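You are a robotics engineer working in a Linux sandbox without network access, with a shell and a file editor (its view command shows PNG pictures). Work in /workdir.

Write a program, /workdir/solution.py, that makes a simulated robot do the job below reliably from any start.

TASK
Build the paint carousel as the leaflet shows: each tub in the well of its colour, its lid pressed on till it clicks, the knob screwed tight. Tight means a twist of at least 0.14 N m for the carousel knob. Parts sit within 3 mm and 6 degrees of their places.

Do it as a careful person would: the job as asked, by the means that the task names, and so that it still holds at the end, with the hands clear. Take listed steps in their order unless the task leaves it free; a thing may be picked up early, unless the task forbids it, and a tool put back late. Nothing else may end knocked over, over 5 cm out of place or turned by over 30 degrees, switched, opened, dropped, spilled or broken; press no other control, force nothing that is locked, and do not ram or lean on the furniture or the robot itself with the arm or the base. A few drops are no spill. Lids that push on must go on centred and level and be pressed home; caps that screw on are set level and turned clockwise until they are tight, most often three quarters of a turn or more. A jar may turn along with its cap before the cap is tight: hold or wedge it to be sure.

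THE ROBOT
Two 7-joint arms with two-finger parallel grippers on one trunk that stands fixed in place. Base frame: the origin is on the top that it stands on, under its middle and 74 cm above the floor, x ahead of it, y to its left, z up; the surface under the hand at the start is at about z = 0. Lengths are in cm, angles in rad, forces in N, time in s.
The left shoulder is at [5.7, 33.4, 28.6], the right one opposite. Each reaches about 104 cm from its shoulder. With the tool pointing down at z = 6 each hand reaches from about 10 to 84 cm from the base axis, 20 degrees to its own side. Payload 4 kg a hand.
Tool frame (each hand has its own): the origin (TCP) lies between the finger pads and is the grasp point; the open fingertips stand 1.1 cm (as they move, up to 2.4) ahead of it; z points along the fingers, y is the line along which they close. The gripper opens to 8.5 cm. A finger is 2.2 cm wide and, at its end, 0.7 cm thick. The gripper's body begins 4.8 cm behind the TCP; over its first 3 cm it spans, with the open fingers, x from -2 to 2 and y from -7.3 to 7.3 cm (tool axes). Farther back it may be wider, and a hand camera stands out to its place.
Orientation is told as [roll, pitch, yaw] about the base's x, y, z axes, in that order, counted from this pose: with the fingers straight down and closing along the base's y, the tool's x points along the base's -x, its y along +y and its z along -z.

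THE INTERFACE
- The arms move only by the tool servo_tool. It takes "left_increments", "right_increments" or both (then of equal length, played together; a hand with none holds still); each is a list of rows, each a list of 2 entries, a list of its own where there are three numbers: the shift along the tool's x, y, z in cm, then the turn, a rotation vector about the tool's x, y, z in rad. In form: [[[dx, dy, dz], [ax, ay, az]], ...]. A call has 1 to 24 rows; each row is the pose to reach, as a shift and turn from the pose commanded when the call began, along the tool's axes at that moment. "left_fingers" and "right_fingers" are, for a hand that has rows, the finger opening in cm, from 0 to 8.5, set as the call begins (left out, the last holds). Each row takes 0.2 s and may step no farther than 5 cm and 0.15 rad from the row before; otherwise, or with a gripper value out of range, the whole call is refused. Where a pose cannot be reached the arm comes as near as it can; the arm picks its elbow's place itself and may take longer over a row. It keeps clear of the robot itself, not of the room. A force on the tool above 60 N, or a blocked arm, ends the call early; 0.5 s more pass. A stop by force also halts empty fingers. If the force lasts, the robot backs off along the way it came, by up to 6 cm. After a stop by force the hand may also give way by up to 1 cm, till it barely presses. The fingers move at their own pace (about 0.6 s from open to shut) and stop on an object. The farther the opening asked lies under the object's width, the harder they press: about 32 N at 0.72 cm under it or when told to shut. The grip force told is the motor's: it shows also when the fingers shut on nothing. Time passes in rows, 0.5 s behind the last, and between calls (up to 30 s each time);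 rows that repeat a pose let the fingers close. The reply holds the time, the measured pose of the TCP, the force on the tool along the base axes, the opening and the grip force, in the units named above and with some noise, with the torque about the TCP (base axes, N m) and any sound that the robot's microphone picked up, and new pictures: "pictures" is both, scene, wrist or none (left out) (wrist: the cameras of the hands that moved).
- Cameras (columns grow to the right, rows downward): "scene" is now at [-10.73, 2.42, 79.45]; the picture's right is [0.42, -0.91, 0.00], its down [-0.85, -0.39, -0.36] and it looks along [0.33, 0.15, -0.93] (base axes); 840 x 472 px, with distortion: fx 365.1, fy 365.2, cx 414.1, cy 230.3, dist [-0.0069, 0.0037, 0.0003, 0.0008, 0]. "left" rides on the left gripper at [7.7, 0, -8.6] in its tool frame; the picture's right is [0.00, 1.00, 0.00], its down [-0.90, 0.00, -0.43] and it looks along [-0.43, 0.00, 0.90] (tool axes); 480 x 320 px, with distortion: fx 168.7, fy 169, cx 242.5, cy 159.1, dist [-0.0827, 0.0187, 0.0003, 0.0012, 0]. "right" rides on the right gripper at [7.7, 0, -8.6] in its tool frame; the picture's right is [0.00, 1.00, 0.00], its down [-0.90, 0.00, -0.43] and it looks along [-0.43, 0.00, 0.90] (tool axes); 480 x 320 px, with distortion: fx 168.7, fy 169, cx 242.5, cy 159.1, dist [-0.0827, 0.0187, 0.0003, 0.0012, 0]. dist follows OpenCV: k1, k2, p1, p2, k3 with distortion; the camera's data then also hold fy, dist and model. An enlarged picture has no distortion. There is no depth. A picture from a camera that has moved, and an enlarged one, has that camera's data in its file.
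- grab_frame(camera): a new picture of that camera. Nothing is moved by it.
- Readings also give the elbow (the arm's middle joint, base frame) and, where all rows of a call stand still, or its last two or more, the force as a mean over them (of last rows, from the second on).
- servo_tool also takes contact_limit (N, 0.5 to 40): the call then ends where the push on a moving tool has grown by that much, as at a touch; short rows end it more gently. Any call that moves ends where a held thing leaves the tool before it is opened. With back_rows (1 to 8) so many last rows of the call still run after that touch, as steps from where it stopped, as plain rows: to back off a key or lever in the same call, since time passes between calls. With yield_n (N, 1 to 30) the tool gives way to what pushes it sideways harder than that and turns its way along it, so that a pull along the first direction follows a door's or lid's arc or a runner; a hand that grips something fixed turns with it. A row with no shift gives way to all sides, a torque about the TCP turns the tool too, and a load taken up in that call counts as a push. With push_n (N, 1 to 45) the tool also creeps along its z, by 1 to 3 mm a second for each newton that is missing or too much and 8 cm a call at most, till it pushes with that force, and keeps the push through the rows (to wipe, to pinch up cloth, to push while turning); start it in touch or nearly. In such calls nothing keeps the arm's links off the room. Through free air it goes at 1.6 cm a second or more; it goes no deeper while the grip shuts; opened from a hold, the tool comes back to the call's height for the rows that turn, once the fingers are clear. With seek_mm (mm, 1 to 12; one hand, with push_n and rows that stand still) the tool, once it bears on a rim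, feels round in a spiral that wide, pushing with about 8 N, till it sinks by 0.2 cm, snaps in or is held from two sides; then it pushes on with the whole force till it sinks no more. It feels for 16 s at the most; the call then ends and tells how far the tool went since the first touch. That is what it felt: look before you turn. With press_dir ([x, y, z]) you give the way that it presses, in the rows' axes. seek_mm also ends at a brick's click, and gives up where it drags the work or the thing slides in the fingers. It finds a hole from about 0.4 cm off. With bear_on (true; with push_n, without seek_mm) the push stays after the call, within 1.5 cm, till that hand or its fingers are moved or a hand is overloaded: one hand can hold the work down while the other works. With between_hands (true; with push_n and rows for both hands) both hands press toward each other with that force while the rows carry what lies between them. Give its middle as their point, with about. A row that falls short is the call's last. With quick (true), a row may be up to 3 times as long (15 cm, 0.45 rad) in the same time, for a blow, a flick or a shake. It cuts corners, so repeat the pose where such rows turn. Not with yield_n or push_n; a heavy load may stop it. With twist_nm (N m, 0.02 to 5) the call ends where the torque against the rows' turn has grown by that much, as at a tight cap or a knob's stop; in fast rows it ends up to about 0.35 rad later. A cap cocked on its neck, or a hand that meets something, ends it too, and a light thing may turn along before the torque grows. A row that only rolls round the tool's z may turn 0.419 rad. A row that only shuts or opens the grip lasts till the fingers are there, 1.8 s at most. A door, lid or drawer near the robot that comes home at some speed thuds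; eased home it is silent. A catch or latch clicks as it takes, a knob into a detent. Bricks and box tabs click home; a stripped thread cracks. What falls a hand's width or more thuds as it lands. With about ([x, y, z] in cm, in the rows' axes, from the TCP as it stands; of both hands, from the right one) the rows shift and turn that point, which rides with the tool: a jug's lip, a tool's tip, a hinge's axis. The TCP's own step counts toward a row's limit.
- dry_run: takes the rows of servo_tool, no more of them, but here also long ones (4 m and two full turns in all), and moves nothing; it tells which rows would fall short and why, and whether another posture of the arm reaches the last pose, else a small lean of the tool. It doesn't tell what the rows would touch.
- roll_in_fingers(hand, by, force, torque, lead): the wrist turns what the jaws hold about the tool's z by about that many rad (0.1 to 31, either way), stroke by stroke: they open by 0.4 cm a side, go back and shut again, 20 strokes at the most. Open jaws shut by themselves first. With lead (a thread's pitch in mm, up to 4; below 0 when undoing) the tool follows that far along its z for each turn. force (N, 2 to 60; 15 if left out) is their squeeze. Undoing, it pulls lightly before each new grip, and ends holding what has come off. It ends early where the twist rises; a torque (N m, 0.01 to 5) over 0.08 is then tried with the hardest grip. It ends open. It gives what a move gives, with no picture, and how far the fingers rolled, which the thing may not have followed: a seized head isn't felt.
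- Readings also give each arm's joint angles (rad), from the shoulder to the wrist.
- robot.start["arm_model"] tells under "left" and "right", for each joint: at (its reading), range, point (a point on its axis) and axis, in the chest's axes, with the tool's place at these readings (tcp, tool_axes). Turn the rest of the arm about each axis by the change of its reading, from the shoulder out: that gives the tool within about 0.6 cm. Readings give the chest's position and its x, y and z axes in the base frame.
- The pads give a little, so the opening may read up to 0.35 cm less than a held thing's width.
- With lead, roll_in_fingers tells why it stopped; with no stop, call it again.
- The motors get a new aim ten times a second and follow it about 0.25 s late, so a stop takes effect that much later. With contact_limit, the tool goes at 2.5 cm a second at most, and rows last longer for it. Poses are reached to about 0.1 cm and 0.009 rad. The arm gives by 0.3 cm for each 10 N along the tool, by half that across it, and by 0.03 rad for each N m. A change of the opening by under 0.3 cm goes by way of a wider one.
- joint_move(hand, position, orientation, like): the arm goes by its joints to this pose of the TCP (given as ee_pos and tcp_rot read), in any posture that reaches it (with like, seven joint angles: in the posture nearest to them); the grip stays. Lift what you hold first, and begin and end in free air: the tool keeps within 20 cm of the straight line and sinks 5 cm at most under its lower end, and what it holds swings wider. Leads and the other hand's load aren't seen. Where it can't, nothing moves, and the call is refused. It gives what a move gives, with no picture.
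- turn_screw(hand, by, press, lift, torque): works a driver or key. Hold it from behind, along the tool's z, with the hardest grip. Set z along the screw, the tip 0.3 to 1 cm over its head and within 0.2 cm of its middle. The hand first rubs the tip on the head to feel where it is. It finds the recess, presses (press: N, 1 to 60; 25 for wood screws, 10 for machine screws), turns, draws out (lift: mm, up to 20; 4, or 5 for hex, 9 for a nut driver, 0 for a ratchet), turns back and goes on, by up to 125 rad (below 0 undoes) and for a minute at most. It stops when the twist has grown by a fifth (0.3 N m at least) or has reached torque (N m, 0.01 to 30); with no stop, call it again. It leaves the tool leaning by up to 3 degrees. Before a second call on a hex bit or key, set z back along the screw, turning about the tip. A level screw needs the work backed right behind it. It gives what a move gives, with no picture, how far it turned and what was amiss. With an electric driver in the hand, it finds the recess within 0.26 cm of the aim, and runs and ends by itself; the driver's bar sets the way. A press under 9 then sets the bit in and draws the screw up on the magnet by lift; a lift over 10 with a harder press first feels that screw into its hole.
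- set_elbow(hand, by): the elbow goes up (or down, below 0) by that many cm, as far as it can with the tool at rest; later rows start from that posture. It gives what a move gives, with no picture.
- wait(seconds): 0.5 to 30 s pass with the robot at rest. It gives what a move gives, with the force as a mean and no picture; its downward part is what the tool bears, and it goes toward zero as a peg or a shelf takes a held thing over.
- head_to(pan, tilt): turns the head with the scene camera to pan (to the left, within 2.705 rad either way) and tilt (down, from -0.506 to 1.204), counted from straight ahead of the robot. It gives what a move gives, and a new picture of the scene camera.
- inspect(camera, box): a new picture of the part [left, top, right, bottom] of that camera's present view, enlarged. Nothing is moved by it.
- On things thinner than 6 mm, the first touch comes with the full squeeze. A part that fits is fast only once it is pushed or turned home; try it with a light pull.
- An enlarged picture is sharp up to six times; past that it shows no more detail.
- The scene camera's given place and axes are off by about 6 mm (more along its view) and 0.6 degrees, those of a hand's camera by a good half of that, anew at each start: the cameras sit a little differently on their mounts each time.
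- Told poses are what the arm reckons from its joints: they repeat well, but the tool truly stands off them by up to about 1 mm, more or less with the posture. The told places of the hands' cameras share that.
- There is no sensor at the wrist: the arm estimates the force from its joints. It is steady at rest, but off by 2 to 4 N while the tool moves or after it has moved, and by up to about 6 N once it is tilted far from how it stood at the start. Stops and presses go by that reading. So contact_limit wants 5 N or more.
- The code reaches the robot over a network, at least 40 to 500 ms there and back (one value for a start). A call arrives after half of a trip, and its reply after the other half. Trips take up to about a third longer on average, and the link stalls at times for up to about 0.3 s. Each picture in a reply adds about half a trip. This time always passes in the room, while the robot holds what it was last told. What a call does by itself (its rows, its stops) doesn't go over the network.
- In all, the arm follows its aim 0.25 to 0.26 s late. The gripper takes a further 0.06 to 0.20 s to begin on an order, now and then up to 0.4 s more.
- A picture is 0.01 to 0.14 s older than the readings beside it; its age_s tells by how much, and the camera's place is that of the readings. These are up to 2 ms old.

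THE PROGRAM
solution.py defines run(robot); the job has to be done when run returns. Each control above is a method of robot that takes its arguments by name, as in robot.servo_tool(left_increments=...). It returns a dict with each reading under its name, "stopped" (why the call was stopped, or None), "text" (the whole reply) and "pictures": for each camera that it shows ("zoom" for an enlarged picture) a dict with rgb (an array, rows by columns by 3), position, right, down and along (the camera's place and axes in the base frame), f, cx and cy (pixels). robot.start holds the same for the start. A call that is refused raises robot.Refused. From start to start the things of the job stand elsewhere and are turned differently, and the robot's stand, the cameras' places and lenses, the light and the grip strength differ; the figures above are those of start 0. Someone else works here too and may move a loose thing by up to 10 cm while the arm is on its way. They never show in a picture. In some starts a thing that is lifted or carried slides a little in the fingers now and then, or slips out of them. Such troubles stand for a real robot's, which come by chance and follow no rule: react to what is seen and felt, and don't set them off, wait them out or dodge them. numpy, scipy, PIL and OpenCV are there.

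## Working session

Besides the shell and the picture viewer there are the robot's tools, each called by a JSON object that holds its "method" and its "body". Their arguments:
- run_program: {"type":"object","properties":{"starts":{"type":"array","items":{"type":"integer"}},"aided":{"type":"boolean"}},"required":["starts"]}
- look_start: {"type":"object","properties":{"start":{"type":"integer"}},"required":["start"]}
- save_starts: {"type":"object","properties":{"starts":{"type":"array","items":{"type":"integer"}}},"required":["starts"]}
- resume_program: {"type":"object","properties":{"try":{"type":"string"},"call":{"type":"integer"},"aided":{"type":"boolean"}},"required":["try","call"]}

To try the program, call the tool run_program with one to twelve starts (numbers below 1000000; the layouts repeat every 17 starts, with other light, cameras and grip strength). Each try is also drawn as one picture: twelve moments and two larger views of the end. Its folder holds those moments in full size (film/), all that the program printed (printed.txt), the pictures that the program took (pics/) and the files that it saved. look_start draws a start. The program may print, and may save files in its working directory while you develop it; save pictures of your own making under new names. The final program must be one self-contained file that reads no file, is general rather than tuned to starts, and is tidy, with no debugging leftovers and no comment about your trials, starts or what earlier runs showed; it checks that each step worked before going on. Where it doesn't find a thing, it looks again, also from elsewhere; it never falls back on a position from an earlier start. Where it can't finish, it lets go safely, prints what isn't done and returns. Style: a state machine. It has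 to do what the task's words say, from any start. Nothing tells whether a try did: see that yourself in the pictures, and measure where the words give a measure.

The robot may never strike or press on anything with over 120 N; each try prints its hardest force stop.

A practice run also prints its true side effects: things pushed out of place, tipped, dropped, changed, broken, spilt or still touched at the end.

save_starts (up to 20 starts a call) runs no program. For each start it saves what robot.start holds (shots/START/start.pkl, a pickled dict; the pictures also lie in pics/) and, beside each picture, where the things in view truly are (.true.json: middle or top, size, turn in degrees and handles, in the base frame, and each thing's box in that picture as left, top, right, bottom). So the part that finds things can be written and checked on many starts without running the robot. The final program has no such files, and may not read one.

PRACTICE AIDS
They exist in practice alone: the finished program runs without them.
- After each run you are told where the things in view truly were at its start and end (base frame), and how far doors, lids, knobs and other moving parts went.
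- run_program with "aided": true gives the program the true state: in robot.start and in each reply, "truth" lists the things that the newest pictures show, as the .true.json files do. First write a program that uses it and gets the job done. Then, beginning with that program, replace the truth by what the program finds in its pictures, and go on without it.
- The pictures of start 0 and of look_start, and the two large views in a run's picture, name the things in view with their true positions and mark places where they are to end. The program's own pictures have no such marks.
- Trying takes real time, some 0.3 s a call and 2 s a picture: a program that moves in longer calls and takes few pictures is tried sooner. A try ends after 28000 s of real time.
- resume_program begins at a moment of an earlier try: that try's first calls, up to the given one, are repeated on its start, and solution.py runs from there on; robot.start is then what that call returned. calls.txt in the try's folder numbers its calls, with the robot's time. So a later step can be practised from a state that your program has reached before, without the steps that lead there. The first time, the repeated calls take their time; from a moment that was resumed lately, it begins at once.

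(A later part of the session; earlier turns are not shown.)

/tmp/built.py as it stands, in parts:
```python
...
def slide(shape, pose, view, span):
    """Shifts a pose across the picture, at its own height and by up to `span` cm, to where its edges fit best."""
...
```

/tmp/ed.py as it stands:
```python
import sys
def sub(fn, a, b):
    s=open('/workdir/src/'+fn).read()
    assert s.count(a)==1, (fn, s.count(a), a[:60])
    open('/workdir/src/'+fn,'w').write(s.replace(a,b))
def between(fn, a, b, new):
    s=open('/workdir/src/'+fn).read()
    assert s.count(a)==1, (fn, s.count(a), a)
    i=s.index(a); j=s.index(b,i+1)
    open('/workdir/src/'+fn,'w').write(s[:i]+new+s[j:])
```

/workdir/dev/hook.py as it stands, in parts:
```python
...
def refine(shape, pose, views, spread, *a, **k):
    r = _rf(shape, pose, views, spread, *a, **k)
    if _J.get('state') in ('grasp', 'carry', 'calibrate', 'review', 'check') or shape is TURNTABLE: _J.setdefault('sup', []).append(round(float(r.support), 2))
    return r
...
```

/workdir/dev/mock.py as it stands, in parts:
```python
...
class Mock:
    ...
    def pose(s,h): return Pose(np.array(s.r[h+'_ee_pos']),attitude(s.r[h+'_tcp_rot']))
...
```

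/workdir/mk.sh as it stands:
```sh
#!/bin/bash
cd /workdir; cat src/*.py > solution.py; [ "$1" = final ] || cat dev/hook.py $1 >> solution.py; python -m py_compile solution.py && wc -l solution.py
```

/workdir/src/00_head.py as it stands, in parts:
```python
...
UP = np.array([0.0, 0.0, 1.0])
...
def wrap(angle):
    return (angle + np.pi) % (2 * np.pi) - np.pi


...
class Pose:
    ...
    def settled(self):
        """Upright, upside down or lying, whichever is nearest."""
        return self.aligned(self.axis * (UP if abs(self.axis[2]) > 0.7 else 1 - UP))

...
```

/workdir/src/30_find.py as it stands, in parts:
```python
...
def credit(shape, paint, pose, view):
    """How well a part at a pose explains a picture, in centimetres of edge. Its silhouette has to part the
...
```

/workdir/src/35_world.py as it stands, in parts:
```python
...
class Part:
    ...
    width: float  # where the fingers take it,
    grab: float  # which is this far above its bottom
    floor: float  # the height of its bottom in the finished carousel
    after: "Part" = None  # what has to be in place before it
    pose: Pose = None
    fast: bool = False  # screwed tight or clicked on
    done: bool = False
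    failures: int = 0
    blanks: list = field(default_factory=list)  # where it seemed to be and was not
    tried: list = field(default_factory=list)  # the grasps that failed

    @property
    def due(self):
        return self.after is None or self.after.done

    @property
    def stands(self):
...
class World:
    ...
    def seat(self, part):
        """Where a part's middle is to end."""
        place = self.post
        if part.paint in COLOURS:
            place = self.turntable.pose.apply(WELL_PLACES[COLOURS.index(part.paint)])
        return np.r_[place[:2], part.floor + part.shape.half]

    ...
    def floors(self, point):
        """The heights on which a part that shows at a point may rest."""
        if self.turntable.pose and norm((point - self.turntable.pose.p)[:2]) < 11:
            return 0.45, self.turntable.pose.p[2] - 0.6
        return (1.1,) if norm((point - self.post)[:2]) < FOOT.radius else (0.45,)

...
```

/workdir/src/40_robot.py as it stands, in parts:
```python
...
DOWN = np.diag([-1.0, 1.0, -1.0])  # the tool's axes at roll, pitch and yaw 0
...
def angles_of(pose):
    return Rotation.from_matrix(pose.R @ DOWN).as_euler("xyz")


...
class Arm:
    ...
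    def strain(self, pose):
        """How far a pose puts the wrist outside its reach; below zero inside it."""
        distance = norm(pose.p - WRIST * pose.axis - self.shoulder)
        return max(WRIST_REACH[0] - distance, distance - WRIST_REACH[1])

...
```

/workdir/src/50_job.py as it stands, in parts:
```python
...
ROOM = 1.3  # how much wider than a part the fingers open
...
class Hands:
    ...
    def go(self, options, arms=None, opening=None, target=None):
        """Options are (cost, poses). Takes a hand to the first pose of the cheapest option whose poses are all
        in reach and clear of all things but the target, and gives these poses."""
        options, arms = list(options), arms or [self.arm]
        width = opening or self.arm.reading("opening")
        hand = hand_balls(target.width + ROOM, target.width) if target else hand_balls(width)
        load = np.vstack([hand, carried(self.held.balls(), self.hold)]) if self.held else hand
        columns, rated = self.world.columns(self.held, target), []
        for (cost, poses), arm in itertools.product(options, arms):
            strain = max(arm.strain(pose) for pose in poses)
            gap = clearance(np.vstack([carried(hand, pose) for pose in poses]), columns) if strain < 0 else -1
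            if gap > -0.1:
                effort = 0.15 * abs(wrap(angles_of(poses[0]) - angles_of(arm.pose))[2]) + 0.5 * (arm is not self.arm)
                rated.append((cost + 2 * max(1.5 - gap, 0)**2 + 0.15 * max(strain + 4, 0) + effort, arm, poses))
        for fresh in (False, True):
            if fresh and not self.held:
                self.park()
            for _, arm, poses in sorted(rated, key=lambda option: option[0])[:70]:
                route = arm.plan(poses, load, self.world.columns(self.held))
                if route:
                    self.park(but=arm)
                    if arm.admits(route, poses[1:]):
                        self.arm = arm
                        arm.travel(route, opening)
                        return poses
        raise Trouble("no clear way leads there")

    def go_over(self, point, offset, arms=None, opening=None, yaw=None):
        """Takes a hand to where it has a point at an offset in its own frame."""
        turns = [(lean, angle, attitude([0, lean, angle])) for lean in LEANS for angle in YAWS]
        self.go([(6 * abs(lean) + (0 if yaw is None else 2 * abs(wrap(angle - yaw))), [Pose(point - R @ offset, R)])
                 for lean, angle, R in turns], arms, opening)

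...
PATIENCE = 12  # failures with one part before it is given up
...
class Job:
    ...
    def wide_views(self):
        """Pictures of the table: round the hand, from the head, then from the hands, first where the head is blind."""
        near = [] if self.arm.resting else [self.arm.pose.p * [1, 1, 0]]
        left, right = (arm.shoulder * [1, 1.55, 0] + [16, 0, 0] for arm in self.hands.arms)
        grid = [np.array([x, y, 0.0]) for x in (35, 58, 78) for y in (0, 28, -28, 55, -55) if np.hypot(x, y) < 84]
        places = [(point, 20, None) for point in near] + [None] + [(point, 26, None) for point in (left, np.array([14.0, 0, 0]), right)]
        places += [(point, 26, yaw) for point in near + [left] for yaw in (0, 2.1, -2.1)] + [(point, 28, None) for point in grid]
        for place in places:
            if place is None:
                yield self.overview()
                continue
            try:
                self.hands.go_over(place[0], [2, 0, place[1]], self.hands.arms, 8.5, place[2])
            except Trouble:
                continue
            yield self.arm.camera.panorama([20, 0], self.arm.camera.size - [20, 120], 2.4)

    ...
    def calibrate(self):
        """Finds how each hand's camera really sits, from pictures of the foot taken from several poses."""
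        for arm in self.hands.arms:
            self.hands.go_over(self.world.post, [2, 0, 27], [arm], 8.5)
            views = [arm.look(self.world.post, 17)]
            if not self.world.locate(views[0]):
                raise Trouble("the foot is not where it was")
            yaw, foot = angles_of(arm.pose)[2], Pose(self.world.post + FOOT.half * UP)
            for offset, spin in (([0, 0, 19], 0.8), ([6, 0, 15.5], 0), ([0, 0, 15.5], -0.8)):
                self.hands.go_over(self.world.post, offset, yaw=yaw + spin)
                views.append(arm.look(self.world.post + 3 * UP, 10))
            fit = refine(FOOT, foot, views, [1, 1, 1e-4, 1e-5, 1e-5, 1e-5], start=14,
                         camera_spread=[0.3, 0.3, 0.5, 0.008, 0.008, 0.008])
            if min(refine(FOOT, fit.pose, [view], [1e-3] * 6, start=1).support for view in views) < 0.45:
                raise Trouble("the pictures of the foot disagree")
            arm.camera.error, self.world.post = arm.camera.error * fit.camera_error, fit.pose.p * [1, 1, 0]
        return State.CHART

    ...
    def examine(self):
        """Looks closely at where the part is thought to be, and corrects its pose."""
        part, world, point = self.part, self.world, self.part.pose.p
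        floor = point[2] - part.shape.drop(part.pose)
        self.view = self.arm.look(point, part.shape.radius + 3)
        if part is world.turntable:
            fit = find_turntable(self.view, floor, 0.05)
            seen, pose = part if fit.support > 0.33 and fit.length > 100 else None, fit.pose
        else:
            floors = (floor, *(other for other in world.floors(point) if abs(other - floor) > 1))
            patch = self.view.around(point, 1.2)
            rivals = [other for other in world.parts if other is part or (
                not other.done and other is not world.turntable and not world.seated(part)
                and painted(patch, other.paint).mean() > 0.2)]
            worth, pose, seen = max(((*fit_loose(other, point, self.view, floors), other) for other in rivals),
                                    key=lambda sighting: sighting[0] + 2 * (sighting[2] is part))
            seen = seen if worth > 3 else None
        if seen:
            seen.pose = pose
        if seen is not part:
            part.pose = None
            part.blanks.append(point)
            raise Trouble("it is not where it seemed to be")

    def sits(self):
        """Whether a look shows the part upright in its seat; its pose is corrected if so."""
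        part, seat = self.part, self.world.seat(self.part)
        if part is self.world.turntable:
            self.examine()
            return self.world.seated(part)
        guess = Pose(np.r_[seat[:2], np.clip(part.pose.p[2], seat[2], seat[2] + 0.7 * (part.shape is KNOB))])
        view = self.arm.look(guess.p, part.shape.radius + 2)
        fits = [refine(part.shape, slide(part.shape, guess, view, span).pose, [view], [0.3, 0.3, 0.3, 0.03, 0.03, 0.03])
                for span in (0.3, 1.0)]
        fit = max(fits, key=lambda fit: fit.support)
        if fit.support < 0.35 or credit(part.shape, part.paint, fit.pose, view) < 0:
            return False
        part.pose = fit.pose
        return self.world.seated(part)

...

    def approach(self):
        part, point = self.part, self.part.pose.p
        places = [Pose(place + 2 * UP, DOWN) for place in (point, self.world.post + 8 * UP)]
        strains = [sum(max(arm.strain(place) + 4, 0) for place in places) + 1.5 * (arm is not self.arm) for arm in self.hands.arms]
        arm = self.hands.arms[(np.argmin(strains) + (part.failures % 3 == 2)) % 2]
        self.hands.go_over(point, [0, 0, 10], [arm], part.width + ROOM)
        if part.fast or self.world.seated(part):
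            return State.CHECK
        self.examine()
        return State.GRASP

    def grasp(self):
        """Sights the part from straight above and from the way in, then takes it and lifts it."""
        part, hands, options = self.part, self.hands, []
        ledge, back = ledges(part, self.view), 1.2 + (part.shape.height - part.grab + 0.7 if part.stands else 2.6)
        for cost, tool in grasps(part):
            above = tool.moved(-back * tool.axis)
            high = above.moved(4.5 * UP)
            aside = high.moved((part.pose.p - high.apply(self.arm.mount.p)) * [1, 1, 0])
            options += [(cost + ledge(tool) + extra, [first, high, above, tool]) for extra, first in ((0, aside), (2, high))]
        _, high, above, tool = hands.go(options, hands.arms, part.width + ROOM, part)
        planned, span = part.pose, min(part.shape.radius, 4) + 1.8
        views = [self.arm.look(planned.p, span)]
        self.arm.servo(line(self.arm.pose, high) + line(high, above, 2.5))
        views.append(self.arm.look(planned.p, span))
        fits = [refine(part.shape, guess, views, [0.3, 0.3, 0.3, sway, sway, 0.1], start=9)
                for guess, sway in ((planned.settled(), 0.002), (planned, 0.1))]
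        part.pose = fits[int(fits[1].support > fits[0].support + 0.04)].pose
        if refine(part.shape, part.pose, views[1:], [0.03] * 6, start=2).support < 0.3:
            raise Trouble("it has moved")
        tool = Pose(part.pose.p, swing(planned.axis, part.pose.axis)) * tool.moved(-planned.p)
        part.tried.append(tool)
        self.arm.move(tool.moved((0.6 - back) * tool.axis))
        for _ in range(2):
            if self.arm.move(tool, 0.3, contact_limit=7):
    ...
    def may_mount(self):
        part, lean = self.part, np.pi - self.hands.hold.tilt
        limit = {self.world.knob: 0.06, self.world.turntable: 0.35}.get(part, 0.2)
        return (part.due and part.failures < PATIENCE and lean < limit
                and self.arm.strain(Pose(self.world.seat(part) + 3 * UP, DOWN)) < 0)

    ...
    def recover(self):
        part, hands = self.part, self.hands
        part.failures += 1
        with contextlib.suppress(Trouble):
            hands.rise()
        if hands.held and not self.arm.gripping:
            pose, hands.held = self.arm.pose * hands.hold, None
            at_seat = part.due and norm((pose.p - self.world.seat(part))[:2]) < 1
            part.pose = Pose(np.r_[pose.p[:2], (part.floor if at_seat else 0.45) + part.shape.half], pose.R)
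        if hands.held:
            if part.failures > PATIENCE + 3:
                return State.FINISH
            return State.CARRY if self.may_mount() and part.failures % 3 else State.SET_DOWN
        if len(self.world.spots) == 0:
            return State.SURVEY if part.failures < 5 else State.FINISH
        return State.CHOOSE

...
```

```bash
cd /workdir; grep -A60 -m1 "TROUBLE" /tmp/mock/4_1/log.txt | grep -v "supports\|fit\|RECOVER" | cut -c1-150 | head -30; grep locate /tmp/mock/4_1/log.txt | tail -1
```

```text
[469]   !!! TROUBLE carry blue tub no clear way leads there [46.39 -8.7   7.83]
[470] CARRY blue tub 
[470]   !!! TROUBLE carry blue tub no clear way leads there [46.39 -8.7   9.  ]
[471] CARRY blue tub 
[471]   !!! TROUBLE carry blue tub no clear way leads there [46.39 -8.7   9.  ]
[472] SET_DOWN blue tub 
[472]     hold v81 [0.   0.   2.05] t180.0 mis [ 0.01  0.   -0.  ] true False
[475]     at right [36.6   3.    5.95] [-0.   -0.    2.72] q [ 0.3  1.  -1.   1.7  1.   1.  -2.1]
[479]       call servo {'contact_limit': 7} the force on the tool changed by as much as was asked  [36.6   3.    3.84] F [0.0, 0.0, 0.0] T [0, 0, 0] 
[481] APPROACH blue tub [36.6   3.    1.78] t0.0
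[483]     at right [36.6   3.   11.78] [0.   0.   2.62] q [ 0.3  0.9 -1.1  1.7  0.8  1.1 -2.1]
[483] GRASP blue tub 
[485]     at right [30.32  7.52 11.77] [ 0.   -0.    2.52] q [ 0.4  0.9 -1.   1.7  0.8  1.1 -2.3]
[493]     hold v85 [0.   0.   2.05] t180.0 mis [0. 0. 0.] true False
[493]     took [ 0.   -0.    2.05] t180.0 3.14 0.0
[495] CARRY blue tub 
[495]   !!! TROUBLE carry blue tub no clear way leads there [36.6   3.    6.93]
[496] CARRY blue tub 
[496]   !!! TROUBLE carry blue tub no clear way leads there [36.6  3.   9. ]
[497] CARRY blue tub 
[497]   !!! TROUBLE carry blue tub no clear way leads there [36.6  3.   9. ]
[498] SET_DOWN blue tub 
[498]     hold v86 [0.   0.   2.05] t180.0 mis [ 0.  0. -0.] true False
[500]     at right [36.6   3.    5.95] [-0.   -0.    2.52] q [ 0.3  0.9 -1.   1.7  0.9  1.  -2.2]
[504]       call servo {'contact_limit': 7} the force on the tool changed by as much as was asked  [36.6   3.    3.83] F [0.0, 0.0, 0.0] T [0, 0, 0] 
[507] APPROACH blue tub [36.6   3.    1.78] t0.0
[508]     at right [36.6   3.   11.78] [0.   0.   2.62] q [ 0.3  0.9 -1.1  1.7  0.8  1.1 -2.1]
[508] GRASP blue tub 
[510]     at right [29.55  6.2  11.77] [-0.   -0.    2.71] q [ 0.4  0.9 -1.1  1.7  0.8  1.1 -2.2]
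[518]     hold v90 [0.01 0.   2.05] t180.0 mis [0. 0. 0.] true False
[835]     locate v157 1 [40.79 22.4   0.  ]
```

```bash
cd /workdir; cat > /tmp/e3.py <<'E'
from ed import *
J='50_job.py'
between(J,'    def approach(self):','        if part.fast or self','''    def strain_at_seat(self, arm):
        place = self.world.seat(self.part) if self.part.due else self.world.post
        return arm.strain(Pose(np.r_[place[:2], 18], DOWN))

    def arm_costs(self):
        """How ill each arm suits the part, by its reach to the seat and by its failures."""
        return {arm: 0.7 * np.clip(self.strain_at_seat(arm) + 4, 0, 4) + 0.4 * self.part.blamed.count(arm)
                for arm in self.hands.arms}

    def approach(self):
        part = self.part
        self.hands.go_over(part.pose.p, [0, 0, 10], self.arm_costs(), part.width + ROOM)
''')
sub(J,'hands.go(options, hands.arms, part.width + ROOM, part)','hands.go(options, self.arm_costs(), part.width + ROOM, part)')
sub(J,'''        return (part.due and part.failures < PATIENCE and lean < limit
                and self.arm.strain(Pose(self.world.seat(part) + 3 * UP, DOWN)) < 0)''','''        return part.due and part.failures < PATIENCE and lean < limit and self.strain_at_seat(self.arm) < 0''')
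sub(J,'''        in reach and clear of all things but the target, and gives these poses."""
        options, arms = list(options), arms or [self.arm]''','''        in reach and clear of all things but the target, and gives these poses. `arms` holds the arms that may go,
        each with a cost of its own."""
        arms = arms or {self.arm: 0}''')
sub(J,'''                effort = 0.15 * abs(wrap(angles_of(poses[0]) - angles_of(arm.pose))[2]) + 0.5 * (arm is not self.arm)
                rated.append((cost + 2 * max(1.5 - gap, 0)**2 + 0.15 * max(strain + 4, 0) + effort, arm, poses))''','''                spin = abs(wrap(angles_of(poses[0]) - angles_of(arm.pose))[2])
                effort = arms[arm] + 0.7 * (arm is not self.arm) + 0.15 * (spin + max(strain + 4, 0))
                rated.append((cost + effort + 2 * max(1.5 - gap, 0)**2, arm, poses))''')
sub(J,'[2, 0, place[1]], self.hands.arms, 8.5','[2, 0, place[1]], dict.fromkeys(self.hands.arms, 0), 8.5')
sub(J,'[2, 0, 27], [arm], 8.5','[2, 0, 27], {arm: 0}, 8.5')
sub(J,'''        part.failures += 1
''','''        part.failures += 1
        part.blamed.append(self.arm)
''')
sub('35_world.py','''    blanks: list''','''    blamed: list = field(default_factory=list)  # the arm at work in each failure
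    blanks: list''')
sub(J,'if fit.support < 0.35 or credit(part.shape, part.paint, fit.pose, view) < 0:','if fit.support < 0.35:')
sub(J,'''        fits = [refine(part.shape, guess, views, [0.3, 0.3, 0.3, sway, sway, 0.1], start=9)
                for guess, sway in ((planned.settled(), 0.002), (planned, 0.1))]''','''        found = slide(part.shape, planned, views[0], 0.5).pose
        fits = [refine(part.shape, guess, views, [0.3, 0.3, 0.3, sway, sway, 0.1], start=9)
                for guess, sway in ((found.settled(), 1e-4), (found, 0.1))]''')
sub(J,'''            floors = (floor, *(other for other in world.floors(point) if abs(other - floor) > 1))
''','''            floors = [level + step for level in world.floors(point) for step in (-0.45, 0.45)]
            floors += [floor] * bool(min(abs(floors - floor)) > 0.6)
''')
E
cd /tmp && python e3.py; cd /workdir; ./mk.sh; (timeout 560 python dev/mock.py 0 1 > /tmp/m0.txt 2>&1 &  timeout 560 python dev/mock.py 4 1 > /tmp/m4.txt 2>&1; wait); tail -n 12 /tmp/m0.txt /tmp/m4.txt
```

```text
1635 solution.py
==> /tmp/m0.txt <==
The carousel is built.
mock 0 1 time 780 not placed: []

==> /tmp/m4.txt <==
The carousel is built.
mock 4 1 time 811 not placed: []
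```

{"method": "run_program", "body": {"starts": [3,19,21,24,25,27,28,18], "aided": true}}

```text
start 3: the program ran to its end; ended at 939 s after 554 calls; force stops 0; side effects: none; picture: runs/018_start3/film.png
truly, at the start (base frame, cm): carousel foot middle [35.8, 3.7, 5.5], turned 145.0 degrees; bearing ring middle [15.4, 18.1, 0.6], turned 111.0 degrees; carousel turntable middle [37.6, 23.9, 2.7], turned -1.0 degrees; red paint tub middle [31.9, -31.4, 1.9], turned 96.0 degrees; yellow paint tub middle [39.9, -10.9, 2.8], turned 120.0 degrees; green paint tub middle [29.0, -18.5, 2.8], turned -17.0 degrees; blue paint tub middle [15.8, -25.3, 1.9], turned 46.0 degrees; purple paint tub middle [44.1, -30.8, 1.9], turned 128.0 degrees; carrying grip middle [20.8, 9.4, 1.8], turned -36.0 degrees; red tub lid middle [10.0, -13.8, 0.6], turned -157.0 degrees; yellow tub lid middle [37.6, -19.1, 1.5], turned 9.0 degrees; green tub lid middle [61.7, -21.0, 0.6], turned -130.0 degrees; blue tub lid middle [32.2, -10.7, 1.5], turned -56.0 degrees; purple tub lid middle [48.8, -2.1, 0.6], turned 121.0 degrees; carousel knob middle [28.2, 44.0, 0.9], turned 64.0 degrees; yellow painting shirt middle [38.9, -43.0, 3.3], its own corners (two of the hem, then the upper outer ends) [[30.5, -43.9, 0.2], [37.5, -42.6, 0.1], [43.4, -52.7, 0.1], [32.9, -35.6, 0.1]], the middle of its top edge [47.6, -45.6, 0.2], 21% lying open
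truly, at the end (base frame, cm): carousel foot middle [35.8, 3.7, 5.5], turned 145.0 degrees; carousel turntable middle [35.8, 3.7, 4.7], turned 3.0 degrees; red paint tub middle [36.1, -2.1, 5.6], turned 83.0 degrees; yellow paint tub middle [41.5, 2.1, 5.6], turned 125.0 degrees; green paint tub middle [38.9, 8.6, 5.6], turned -44.0 degrees; blue paint tub middle [32.2, 8.1, 5.6], turned 50.0 degrees; purple paint tub middle [30.5, 1.6, 5.6], turned 177.0 degrees; carrying grip middle [35.8, 3.7, 8.3], turned -27.0 degrees; red tub lid middle [36.1, -2.1, 7.5], turned -154.0 degrees; yellow tub lid middle [41.5, 2.1, 7.5], turned -4.0 degrees; green tub lid middle [38.9, 8.6, 7.5], turned -128.0 degrees; blue tub lid middle [32.2, 8.1, 7.5], turned -56.0 degrees; purple tub lid middle [30.5, 1.6, 7.5], turned 151.0 degrees; carousel knob middle [35.8, 3.7, 11.2], turned -26.0 degrees; yellow painting shirt middle [38.9, -43.0, 3.2], its own corners (two of the hem, then the upper outer ends) [[30.5, -43.9, 0.2], [37.5, -42.6, 0.1], [43.4, -52.7, 0.1], [32.9, -35.6, 0.1]], the middle of its top edge [47.6, -45.6, 0.2], 21% lying open
grasp, bearing ring: it has moved
approach, bearing ring: it is not where it seemed to be
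The carousel is built.

start 19: the program ran to its end; ended at 1221 s after 651 calls; force stops 0; side effects: none; picture: runs/018_start19/film.png
truly, at the start (base frame, cm): carousel foot middle [28.9, 13.5, 5.5], turned -92.0 degrees; bearing ring middle [23.1, 50.8, 1.2], turned 11.0 degrees; carousel turntable middle [40.8, 40.4, 2.7], turned -89.0 degrees; red paint tub middle [25.0, -12.7, 2.8], turned 63.0 degrees; yellow paint tub middle [31.8, -1.1, 2.8], turned -131.0 degrees; green paint tub middle [44.2, -13.0, 2.8], turned 4.0 degrees; blue paint tub middle [12.1, -14.5, 1.9], turned 95.0 degrees; purple paint tub middle [37.4, -7.9, 2.8], turned 170.0 degrees; carrying grip middle [24.9, 23.4, 1.8], turned 92.0 degrees; red tub lid middle [20.5, -21.1, 0.6], turned -135.0 degrees; yellow tub lid middle [48.5, 10.8, 0.6], turned -179.0 degrees; green tub lid middle [46.9, -18.5, 1.1], turned -64.0 degrees; blue tub lid middle [8.7, -1.5, 0.6], turned 124.0 degrees; purple tub lid middle [40.9, 14.2, 0.6], turned -74.0 degrees; carousel knob middle [20.0, 1.6, 0.9], turned 149.0 degrees; yellow painting shirt middle [38.9, -33.0, 3.3], its own corners (two of the hem, then the upper outer ends) [[30.5, -33.9, 0.2], [37.5, -32.6, 0.1], [43.4, -42.7, 0.1], [32.9, -25.6, 0.1]], the middle of its top edge [47.6, -35.6, 0.2], 21% lying open
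truly, at the end (base frame, cm): carousel foot middle [28.9, 13.5, 5.5], turned -92.0 degrees; bearing ring middle [28.9, 13.5, 2.4], turned 8.0 degrees; carousel turntable middle [28.9, 13.5, 4.7], turned -86.0 degrees; red paint tub middle [23.1, 13.2, 5.6], turned 66.0 degrees; yellow paint tub middle [27.5, 8.0, 5.6], turned -131.0 degrees; green paint tub middle [33.7, 10.4, 5.6], turned 50.0 degrees; blue paint tub middle [33.3, 17.1, 5.6], turned 68.0 degrees; purple paint tub middle [26.7, 18.8, 5.6], turned 165.0 degrees; carrying grip middle [28.9, 13.5, 8.3], turned 78.0 degrees; red tub lid middle [23.1, 13.2, 7.5], turned -163.0 degrees; yellow tub lid middle [27.5, 8.0, 7.5], turned -179.0 degrees; green tub lid middle [33.7, 10.4, 7.5], turned -67.0 degrees; blue tub lid middle [33.3, 17.1, 7.5], turned 125.0 degrees; purple tub lid middle [26.7, 18.8, 7.5], turned -90.0 degrees; carousel knob middle [28.9, 13.5, 11.2], turned 150.0 degrees
grasp, purple tub: it has moved
approach, purple tub: it is not where it seemed to be
The carousel is built.

start 21: the program ran to its end; ended at 281 s after 148 calls; force stops 0; side effects: none; picture: runs/018_start21/film.png
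truly, at the start (base frame, cm): carousel foot middle [40.8, 22.4, 5.5], turned -85.0 degrees; bearing ring middle [26.0, 51.9, 1.5], turned -32.0 degrees; carousel turntable middle [40.7, 42.5, 2.7], turned -90.0 degrees; red paint tub middle [43.3, 12.9, 1.6], turned -3.0 degrees; yellow paint tub middle [44.4, -16.4, 1.9], turned -16.0 degrees; green paint tub middle [29.9, 15.5, 1.9], turned 115.0 degrees; blue paint tub middle [46.4, -8.7, 2.8], turned -49.0 degrees; purple paint tub middle [20.7, 16.9, 1.9], turned 136.0 degrees; carrying grip middle [21.4, 24.1, 1.8], turned 108.0 degrees; red tub lid middle [16.3, -10.9, 0.6], turned -26.0 degrees; yellow tub lid middle [36.7, -15.4, 0.6], turned -113.0 degrees; green tub lid middle [16.0, -0.9, 0.6], turned -6.0 degrees; blue tub lid middle [35.1, -5.6, 1.5], turned 98.0 degrees; purple tub lid middle [44.7, 0.6, 1.5], turned 180.0 degrees; carousel knob middle [33.3, 8.7, 1.8], turned -136.0 degrees; yellow painting shirt middle [38.9, -28.0, 3.3], its own corners (two of the hem, then the upper outer ends) [[30.5, -29.0, 0.2], [37.5, -27.6, 0.1], [43.4, -37.8, 0.1], [32.9, -20.6, 0.1]], the middle of its top edge [47.6, -30.6, 0.2], 21% lying open
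truly, at the end (base frame, cm): carousel foot middle [40.8, 22.4, 5.5], turned -85.0 degrees; bearing ring middle [40.8, 22.4, 2.4], turned -28.0 degrees; carousel turntable middle [40.7, 42.5, 2.7], turned -90.0 degrees; red paint tub middle [42.9, 13.9, 1.6], turned 2.0 degrees; yellow paint tub middle [44.4, -16.4, 1.9], turned -16.0 degrees; green paint tub middle [29.9, 15.5, 1.9], turned 115.0 degrees; blue paint tub middle [46.4, -8.7, 2.8], turned -49.0 degrees; purple paint tub middle [20.7, 16.9, 1.9], turned 136.0 degrees; carrying grip middle [21.4, 24.1, 1.8], turned 108.0 degrees; red tub lid middle [16.3, -10.9, 0.6], turned -26.0 degrees; yellow tub lid middle [36.7, -15.4, 0.6], turned -113.0 degrees; green tub lid middle [16.0, -0.9, 0.6], turned -6.0 degrees; blue tub lid middle [35.1, -5.6, 1.5], turned 98.0 degrees; purple tub lid middle [44.7, 1.0, 1.5], turned 179.0 degrees; carousel knob middle [33.3, 8.7, 1.8], turned -136.0 degrees; carousel part board middle [36.5, 42.5, 0.5], turned -90.0 degrees
set_down, red tub: no clear way leads there
grasp, red tub: it has moved
grasp, red tub: no clear way leads there
set_down, red tub: no clear way leads there
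set_down, red tub: no clear way leads there
set_down, red tub: no clear way leads there
set_down, red tub: no clear way leads there
set_down, red tub: no clear way leads there
set_down, red tub: no clear way leads there
set_down, red tub: no clear way leads there
set_down, red tub: no clear way leads there
set_down, red tub: no clear way leads there
set_down, red tub: no clear way leads there
set_down, red tub: no clear way leads there
set_down, red tub: no clear way leads there
set_down, red tub: no clear way leads there
Not done: turntable, carrying grip, knob, red tub, yellow tub, green tub, blue tub, purple tub, red lid, yellow lid, green lid, blue lid, purple lid

start 24: the program ran to its end; ended at 1172 s after 786 calls; force stops 0; side effects: none; picture: runs/018_start24/film.png
truly, at the start (base frame, cm): carousel foot middle [41.0, 15.0, 5.5], turned -87.0 degrees; bearing ring middle [15.9, 33.9, 0.6], turned 53.0 degrees; carousel turntable middle [22.1, 48.9, 2.6], turned -157.0 degrees; red paint tub middle [25.7, 16.5, 1.9], turned -105.0 degrees; yellow paint tub middle [47.0, 1.7, 2.8], turned -39.0 degrees; green paint tub middle [31.3, -0.4, 2.8], turned 25.0 degrees; blue paint tub middle [47.0, -13.7, 2.8], turned 48.0 degrees; purple paint tub middle [35.0, -11.3, 2.8], turned 162.0 degrees; carrying grip middle [18.5, 1.6, 1.8], turned -163.0 degrees; red tub lid middle [22.1, -20.4, 0.6], turned -153.0 degrees; yellow tub lid middle [27.1, 8.3, 0.6], turned 102.0 degrees; green tub lid middle [40.6, 2.3, 1.5], turned -165.0 degrees; blue tub lid middle [38.7, -5.0, 1.5], turned -51.0 degrees; purple tub lid middle [17.3, -4.7, 0.6], turned -85.0 degrees; carousel knob middle [22.3, 23.7, 0.9], turned -97.0 degrees; paint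 tub board middle [36.5, -7.5, 0.5], turned -90.0 degrees
truly, at the end (base frame, cm): carousel foot middle [41.1, 15.2, 5.5], turned -87.0 degrees; carousel turntable middle [41.1, 15.2, 4.7], turned 132.0 degrees; red paint tub middle [45.3, 19.0, 5.6], turned -102.0 degrees; yellow paint tub middle [38.7, 20.4, 5.6], turned -36.0 degrees; green paint tub middle [35.2, 14.6, 5.6], turned 42.0 degrees; blue paint tub middle [39.8, 9.5, 5.6], turned 80.0 degrees; purple paint tub middle [46.0, 12.2, 5.6], turned 136.0 degrees; carrying grip middle [41.1, 15.2, 8.3], turned -157.0 degrees; red tub lid middle [45.3, 19.0, 7.5], turned -149.0 degrees; yellow tub lid middle [38.7, 20.4, 7.5], turned 89.0 degrees; green tub lid middle [35.2, 14.6, 7.5], turned -149.0 degrees; blue tub lid middle [39.8, 9.5, 7.5], turned -51.0 degrees; purple tub lid middle [46.0, 12.2, 7.5], turned -85.0 degrees; carousel knob middle [41.1, 15.2, 11.2], turned -95.0 degrees
mount, bearing ring: it does not go in
grasp, carrying grip: it has moved
approach, carrying grip: it is not where it seemed to be
mount, carrying grip: it does not go in
carry, knob: no clear way leads there
carry, knob: no clear way leads there
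carry, knob: no clear way leads there
The carousel is built.

start 25: the program ran to its end; ended at 352 s after 427 calls; force stops 0; side effects: none; picture: runs/018_start25/film.png
truly, at the start (base frame, cm): carousel foot middle [51.7, 4.4, 5.5], turned 0.0 degrees; bearing ring middle [21.5, -10.9, 1.5], turned -101.0 degrees; carousel turntable middle [25.2, 5.3, 2.7], turned -1.0 degrees; red paint tub middle [86.3, 8.1, 1.9], turned -49.0 degrees; yellow paint tub middle [39.6, 1.8, 1.9], turned 27.0 degrees; green paint tub middle [63.4, -1.1, 2.8], turned 50.0 degrees; blue paint tub middle [63.0, -7.3, 2.8], turned -34.0 degrees; purple paint tub middle [88.1, -13.3, 1.9], turned -95.0 degrees; carrying grip middle [47.5, -14.0, 1.8], turned -105.0 degrees; red tub lid middle [64.3, -19.0, 0.6], turned 44.0 degrees; yellow tub lid middle [46.2, -7.1, 0.6], turned -103.0 degrees; green tub lid middle [75.2, -22.6, 0.6], turned 125.0 degrees; blue tub lid middle [51.8, -9.0, 0.6], turned -87.0 degrees; purple tub lid middle [71.7, -8.9, 1.5], turned 25.0 degrees; carousel knob middle [42.7, -12.6, 0.9], turned -8.0 degrees; carousel leaflet middle [49.1, 27.3, 13.3], turned -1.0 degrees
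truly, at the end (base frame, cm): carousel foot middle [51.7, 4.4, 5.5], turned 0.0 degrees; bearing ring middle [51.7, 4.5, 2.4], turned -100.0 degrees; carousel turntable middle [51.7, 4.4, 4.7], turned 1.0 degrees; red paint tub middle [86.3, 8.1, 1.9], turned -49.0 degrees; yellow paint tub middle [39.6, 1.8, 1.9], turned 27.0 degrees; green paint tub middle [63.4, -1.1, 2.8], turned 50.0 degrees; blue paint tub middle [63.0, -7.3, 2.8], turned -34.0 degrees; purple paint tub middle [88.1, -13.3, 1.9], turned -95.0 degrees; carrying grip middle [51.7, 4.4, 8.3], turned -105.0 degrees; red tub lid middle [64.3, -19.0, 0.6], turned 44.0 degrees; yellow tub lid middle [46.2, -7.1, 0.6], turned -103.0 degrees; green tub lid middle [75.2, -22.6, 0.6], turned 125.0 degrees; blue tub lid middle [51.8, -9.0, 0.6], turned -87.0 degrees; purple tub lid middle [71.7, -8.9, 1.5], turned 25.0 degrees; carousel knob middle [36.6, -17.5, 0.9], turned -22.0 degrees
carry, knob: no clear way leads there
carry, knob: no clear way leads there
carry, knob: no clear way leads there
carry, knob: no clear way leads there
carry, knob: no clear way leads there
carry, knob: no clear way leads there
carry, knob: no clear way leads there
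carry, knob: no clear way leads there
carry, knob: no clear way leads there
grasp, knob: it has moved
approach, knob: it is not where it seemed to be
carry, knob: no clear way leads there
Not done: knob, red tub, yellow tub, green tub, blue tub, purple tub, red lid, yellow lid, green lid, blue lid, purple lid

start 27: the program ran to its end; ended at 388 s after 192 calls; force stops 0; side effects: none; picture: runs/018_start27/film.png
truly, at the start (base frame, cm): carousel foot middle [39.0, 15.0, 5.5], turned -90.0 degrees; bearing ring middle [13.1, 44.3, 0.6], turned -166.0 degrees; carousel turntable middle [40.1, 39.9, 2.7], turned 14.0 degrees; red paint tub middle [38.6, 25.4, 1.9], turned 81.0 degrees; yellow paint tub middle [31.4, 5.0, 1.9], turned -12.0 degrees; green paint tub middle [11.3, -6.4, 1.9], turned -166.0 degrees; blue paint tub middle [16.9, -14.6, 1.9], turned -91.0 degrees; purple paint tub middle [31.1, -7.5, 2.8], turned 130.0 degrees; carrying grip middle [19.0, 15.4, 1.8], turned -122.0 degrees; red tub lid middle [25.5, 15.7, 0.6], turned 84.0 degrees; yellow tub lid middle [30.6, -16.9, 1.5], turned -69.0 degrees; green tub lid middle [31.5, 26.2, 1.0], turned -40.0 degrees; blue tub lid middle [33.2, -1.5, 1.5], turned -130.0 degrees; purple tub lid middle [19.7, 7.9, 0.6], turned -140.0 degrees; carousel knob middle [22.2, 32.8, 1.5], turned -138.0 degrees; carousel part board middle [36.5, 37.5, 0.5], turned -90.0 degrees
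truly, at the end (base frame, cm): carousel foot middle [39.0, 15.0, 5.5], turned -90.0 degrees; bearing ring middle [26.6, 12.0, 0.6], turned 165.0 degrees; carousel turntable middle [40.3, 40.2, 2.7], turned 17.0 degrees; red paint tub middle [38.6, 25.4, 1.9], turned 81.0 degrees; yellow paint tub middle [31.4, 5.0, 1.9], turned -12.0 degrees; green paint tub middle [11.3, -6.4, 1.9], turned -166.0 degrees; blue paint tub middle [16.9, -14.6, 1.9], turned -91.0 degrees; purple paint tub middle [31.1, -7.5, 2.8], turned 130.0 degrees; carrying grip middle [19.0, 15.4, 1.8], turned -122.0 degrees; red tub lid middle [25.5, 15.7, 0.6], turned 84.0 degrees; yellow tub lid middle [30.6, -16.9, 1.5], turned -69.0 degrees; green tub lid middle [31.5, 26.2, 1.0], turned -40.0 degrees; blue tub lid middle [33.2, -1.5, 1.5], turned -130.0 degrees; purple tub lid middle [19.7, 7.9, 0.6], turned -140.0 degrees; carousel knob middle [22.2, 32.8, 1.5], turned -138.0 degrees
grasp, bearing ring: no clear way leads there
grasp, bearing ring: no clear way leads there
grasp, bearing ring: no clear way leads there
grasp, bearing ring: the fingers did not get it
grasp, bearing ring: no clear way leads there
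grasp, bearing ring: no clear way leads there
grasp, bearing ring: no clear way leads there
grasp, bearing ring: no clear way leads there
grasp, bearing ring: no clear way leads there
approach, bearing ring: it is not where it seemed to be
carry, bearing ring: it left the fingers
approach, bearing ring: it is not where it seemed to be
Not done: bearing ring, turntable, carrying grip, knob, red tub, yellow tub, green tub, blue tub, purple tub, red lid, yellow lid, green lid, blue lid, purple lid

start 28: the program ran to its end; ended at 1220 s after 633 calls; force stops 0; side effects: none; picture: runs/018_start28/film.png
truly, at the start (base frame, cm): carousel foot middle [17.9, 14.8, 5.5], turned 17.0 degrees; bearing ring middle [16.1, 29.9, 0.6], turned -155.0 degrees; carousel turntable middle [40.4, 45.5, 2.7], turned -173.0 degrees; red paint tub middle [37.8, 19.3, 1.9], turned -84.0 degrees; yellow paint tub middle [10.4, -7.5, 1.9], turned 97.0 degrees; green paint tub middle [15.8, 2.8, 1.9], turned 129.0 degrees; blue paint tub middle [34.8, -7.2, 2.8], turned 90.0 degrees; purple paint tub middle [33.8, 5.9, 1.6], turned -178.0 degrees; carrying grip middle [45.9, 23.4, 1.8], turned -61.0 degrees; red tub lid middle [32.1, -15.5, 1.5], turned 139.0 degrees; yellow tub lid middle [38.7, 11.2, 0.6], turned 149.0 degrees; green tub lid middle [45.4, 12.8, 0.6], turned -146.0 degrees; blue tub lid middle [31.5, 18.6, 0.6], turned 170.0 degrees; purple tub lid middle [43.9, 3.4, 1.1], turned -166.0 degrees; carousel knob middle [20.2, 39.1, 0.9], turned 135.0 degrees; paint tub board middle [36.5, -7.5, 0.5], turned -90.0 degrees
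truly, at the end (base frame, cm): carousel foot middle [17.9, 14.8, 5.5], turned 17.0 degrees; bearing ring middle [17.9, 14.8, 2.4], turned -156.0 degrees; carousel turntable middle [17.9, 14.8, 4.7], turned -156.0 degrees; red paint tub middle [15.5, 20.0, 5.6], turned -23.0 degrees; yellow paint tub middle [12.1, 14.2, 5.6], turned 98.0 degrees; green paint tub middle [16.6, 9.2, 5.6], turned 128.0 degrees; blue paint tub middle [22.8, 11.8, 5.6], turned 62.0 degrees; purple paint tub middle [22.2, 18.6, 5.6], turned 112.0 degrees; carrying grip middle [17.9, 14.8, 8.3], turned -57.0 degrees; red tub lid middle [15.5, 20.0, 7.5], turned 143.0 degrees; yellow tub lid middle [12.1, 14.2, 7.5], turned 153.0 degrees; green tub lid middle [16.6, 9.2, 7.5], turned -160.0 degrees; blue tub lid middle [22.8, 11.8, 7.5], turned 155.0 degrees; purple tub lid middle [22.2, 18.6, 7.5], turned -166.0 degrees; carousel knob middle [17.9, 14.8, 11.2], turned 138.0 degrees
carry, turntable: no clear way leads there
carry, turntable: no clear way leads there
carry, turntable: no clear way leads there
carry, turntable: no clear way leads there
carry, turntable: no clear way leads there
carry, turntable: no clear way leads there
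grasp, knob: the fingers met something
The carousel is built.

start 18: the program ran to its end; ended at 1143 s after 627 calls; force stops 0; side effects: none; picture: runs/018_start18/film.png
truly, at the start (base frame, cm): carousel foot middle [39.2, 13.1, 5.5], turned -102.0 degrees; bearing ring middle [35.2, 55.4, 0.6], turned 168.0 degrees; carousel turntable middle [40.5, 33.7, 2.7], turned 179.0 degrees; red paint tub middle [25.3, -25.3, 1.9], turned 67.0 degrees; yellow paint tub middle [27.4, 23.9, 1.9], turned -33.0 degrees; green paint tub middle [26.3, 8.2, 1.9], turned 134.0 degrees; blue paint tub middle [51.0, -19.4, 1.9], turned 124.0 degrees; purple paint tub middle [16.8, -6.7, 1.9], turned 87.0 degrees; carrying grip middle [15.1, 31.8, 1.8], turned -142.0 degrees; red tub lid middle [16.9, -15.5, 0.6], turned -121.0 degrees; yellow tub lid middle [49.3, -13.3, 1.5], turned 162.0 degrees; green tub lid middle [21.3, 23.2, 0.6], turned -149.0 degrees; blue tub lid middle [46.8, -0.8, 1.5], turned 142.0 degrees; purple tub lid middle [31.0, -11.4, 1.5], turned 116.0 degrees; carousel knob middle [23.3, 14.9, 0.9], turned -28.0 degrees; yellow painting shirt middle [38.9, -33.0, 3.3], its own corners (two of the hem, then the upper outer ends) [[30.5, -33.9, 0.2], [37.5, -32.6, 0.1], [43.4, -42.7, 0.1], [32.9, -25.6, 0.1]], the middle of its top edge [47.6, -35.6, 0.2], 21% lying open
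truly, at the end (base frame, cm): carousel foot middle [35.7, 18.4, 5.5], turned -100.0 degrees; bearing ring middle [35.7, 18.4, 2.4], turned 166.0 degrees; carousel turntable middle [35.7, 18.3, 4.7], turned -174.0 degrees; red paint tub middle [35.1, 24.0, 5.6], turned 71.0 degrees; yellow paint tub middle [30.1, 19.6, 5.6], turned 1.0 degrees; green paint tub middle [32.7, 13.4, 5.6], turned 155.0 degrees; blue paint tub middle [39.5, 14.0, 5.6], turned 128.0 degrees; purple paint tub middle [41.0, 20.7, 5.6], turned 92.0 degrees; carrying grip middle [35.7, 18.3, 8.3], turned -140.0 degrees; red tub lid middle [35.1, 24.0, 7.5], turned -72.0 degrees; yellow tub lid middle [30.1, 19.6, 7.5], turned 135.0 degrees; green tub lid middle [32.7, 13.4, 7.6], turned -145.0 degrees; blue tub lid middle [39.4, 14.0, 7.6], turned 98.0 degrees; purple tub lid middle [41.0, 20.7, 7.5], turned 116.0 degrees; carousel knob middle [35.7, 18.4, 11.2], turned 123.0 degrees
calibrate, bearing ring: the pictures of the foot disagree
The carousel is built.
```

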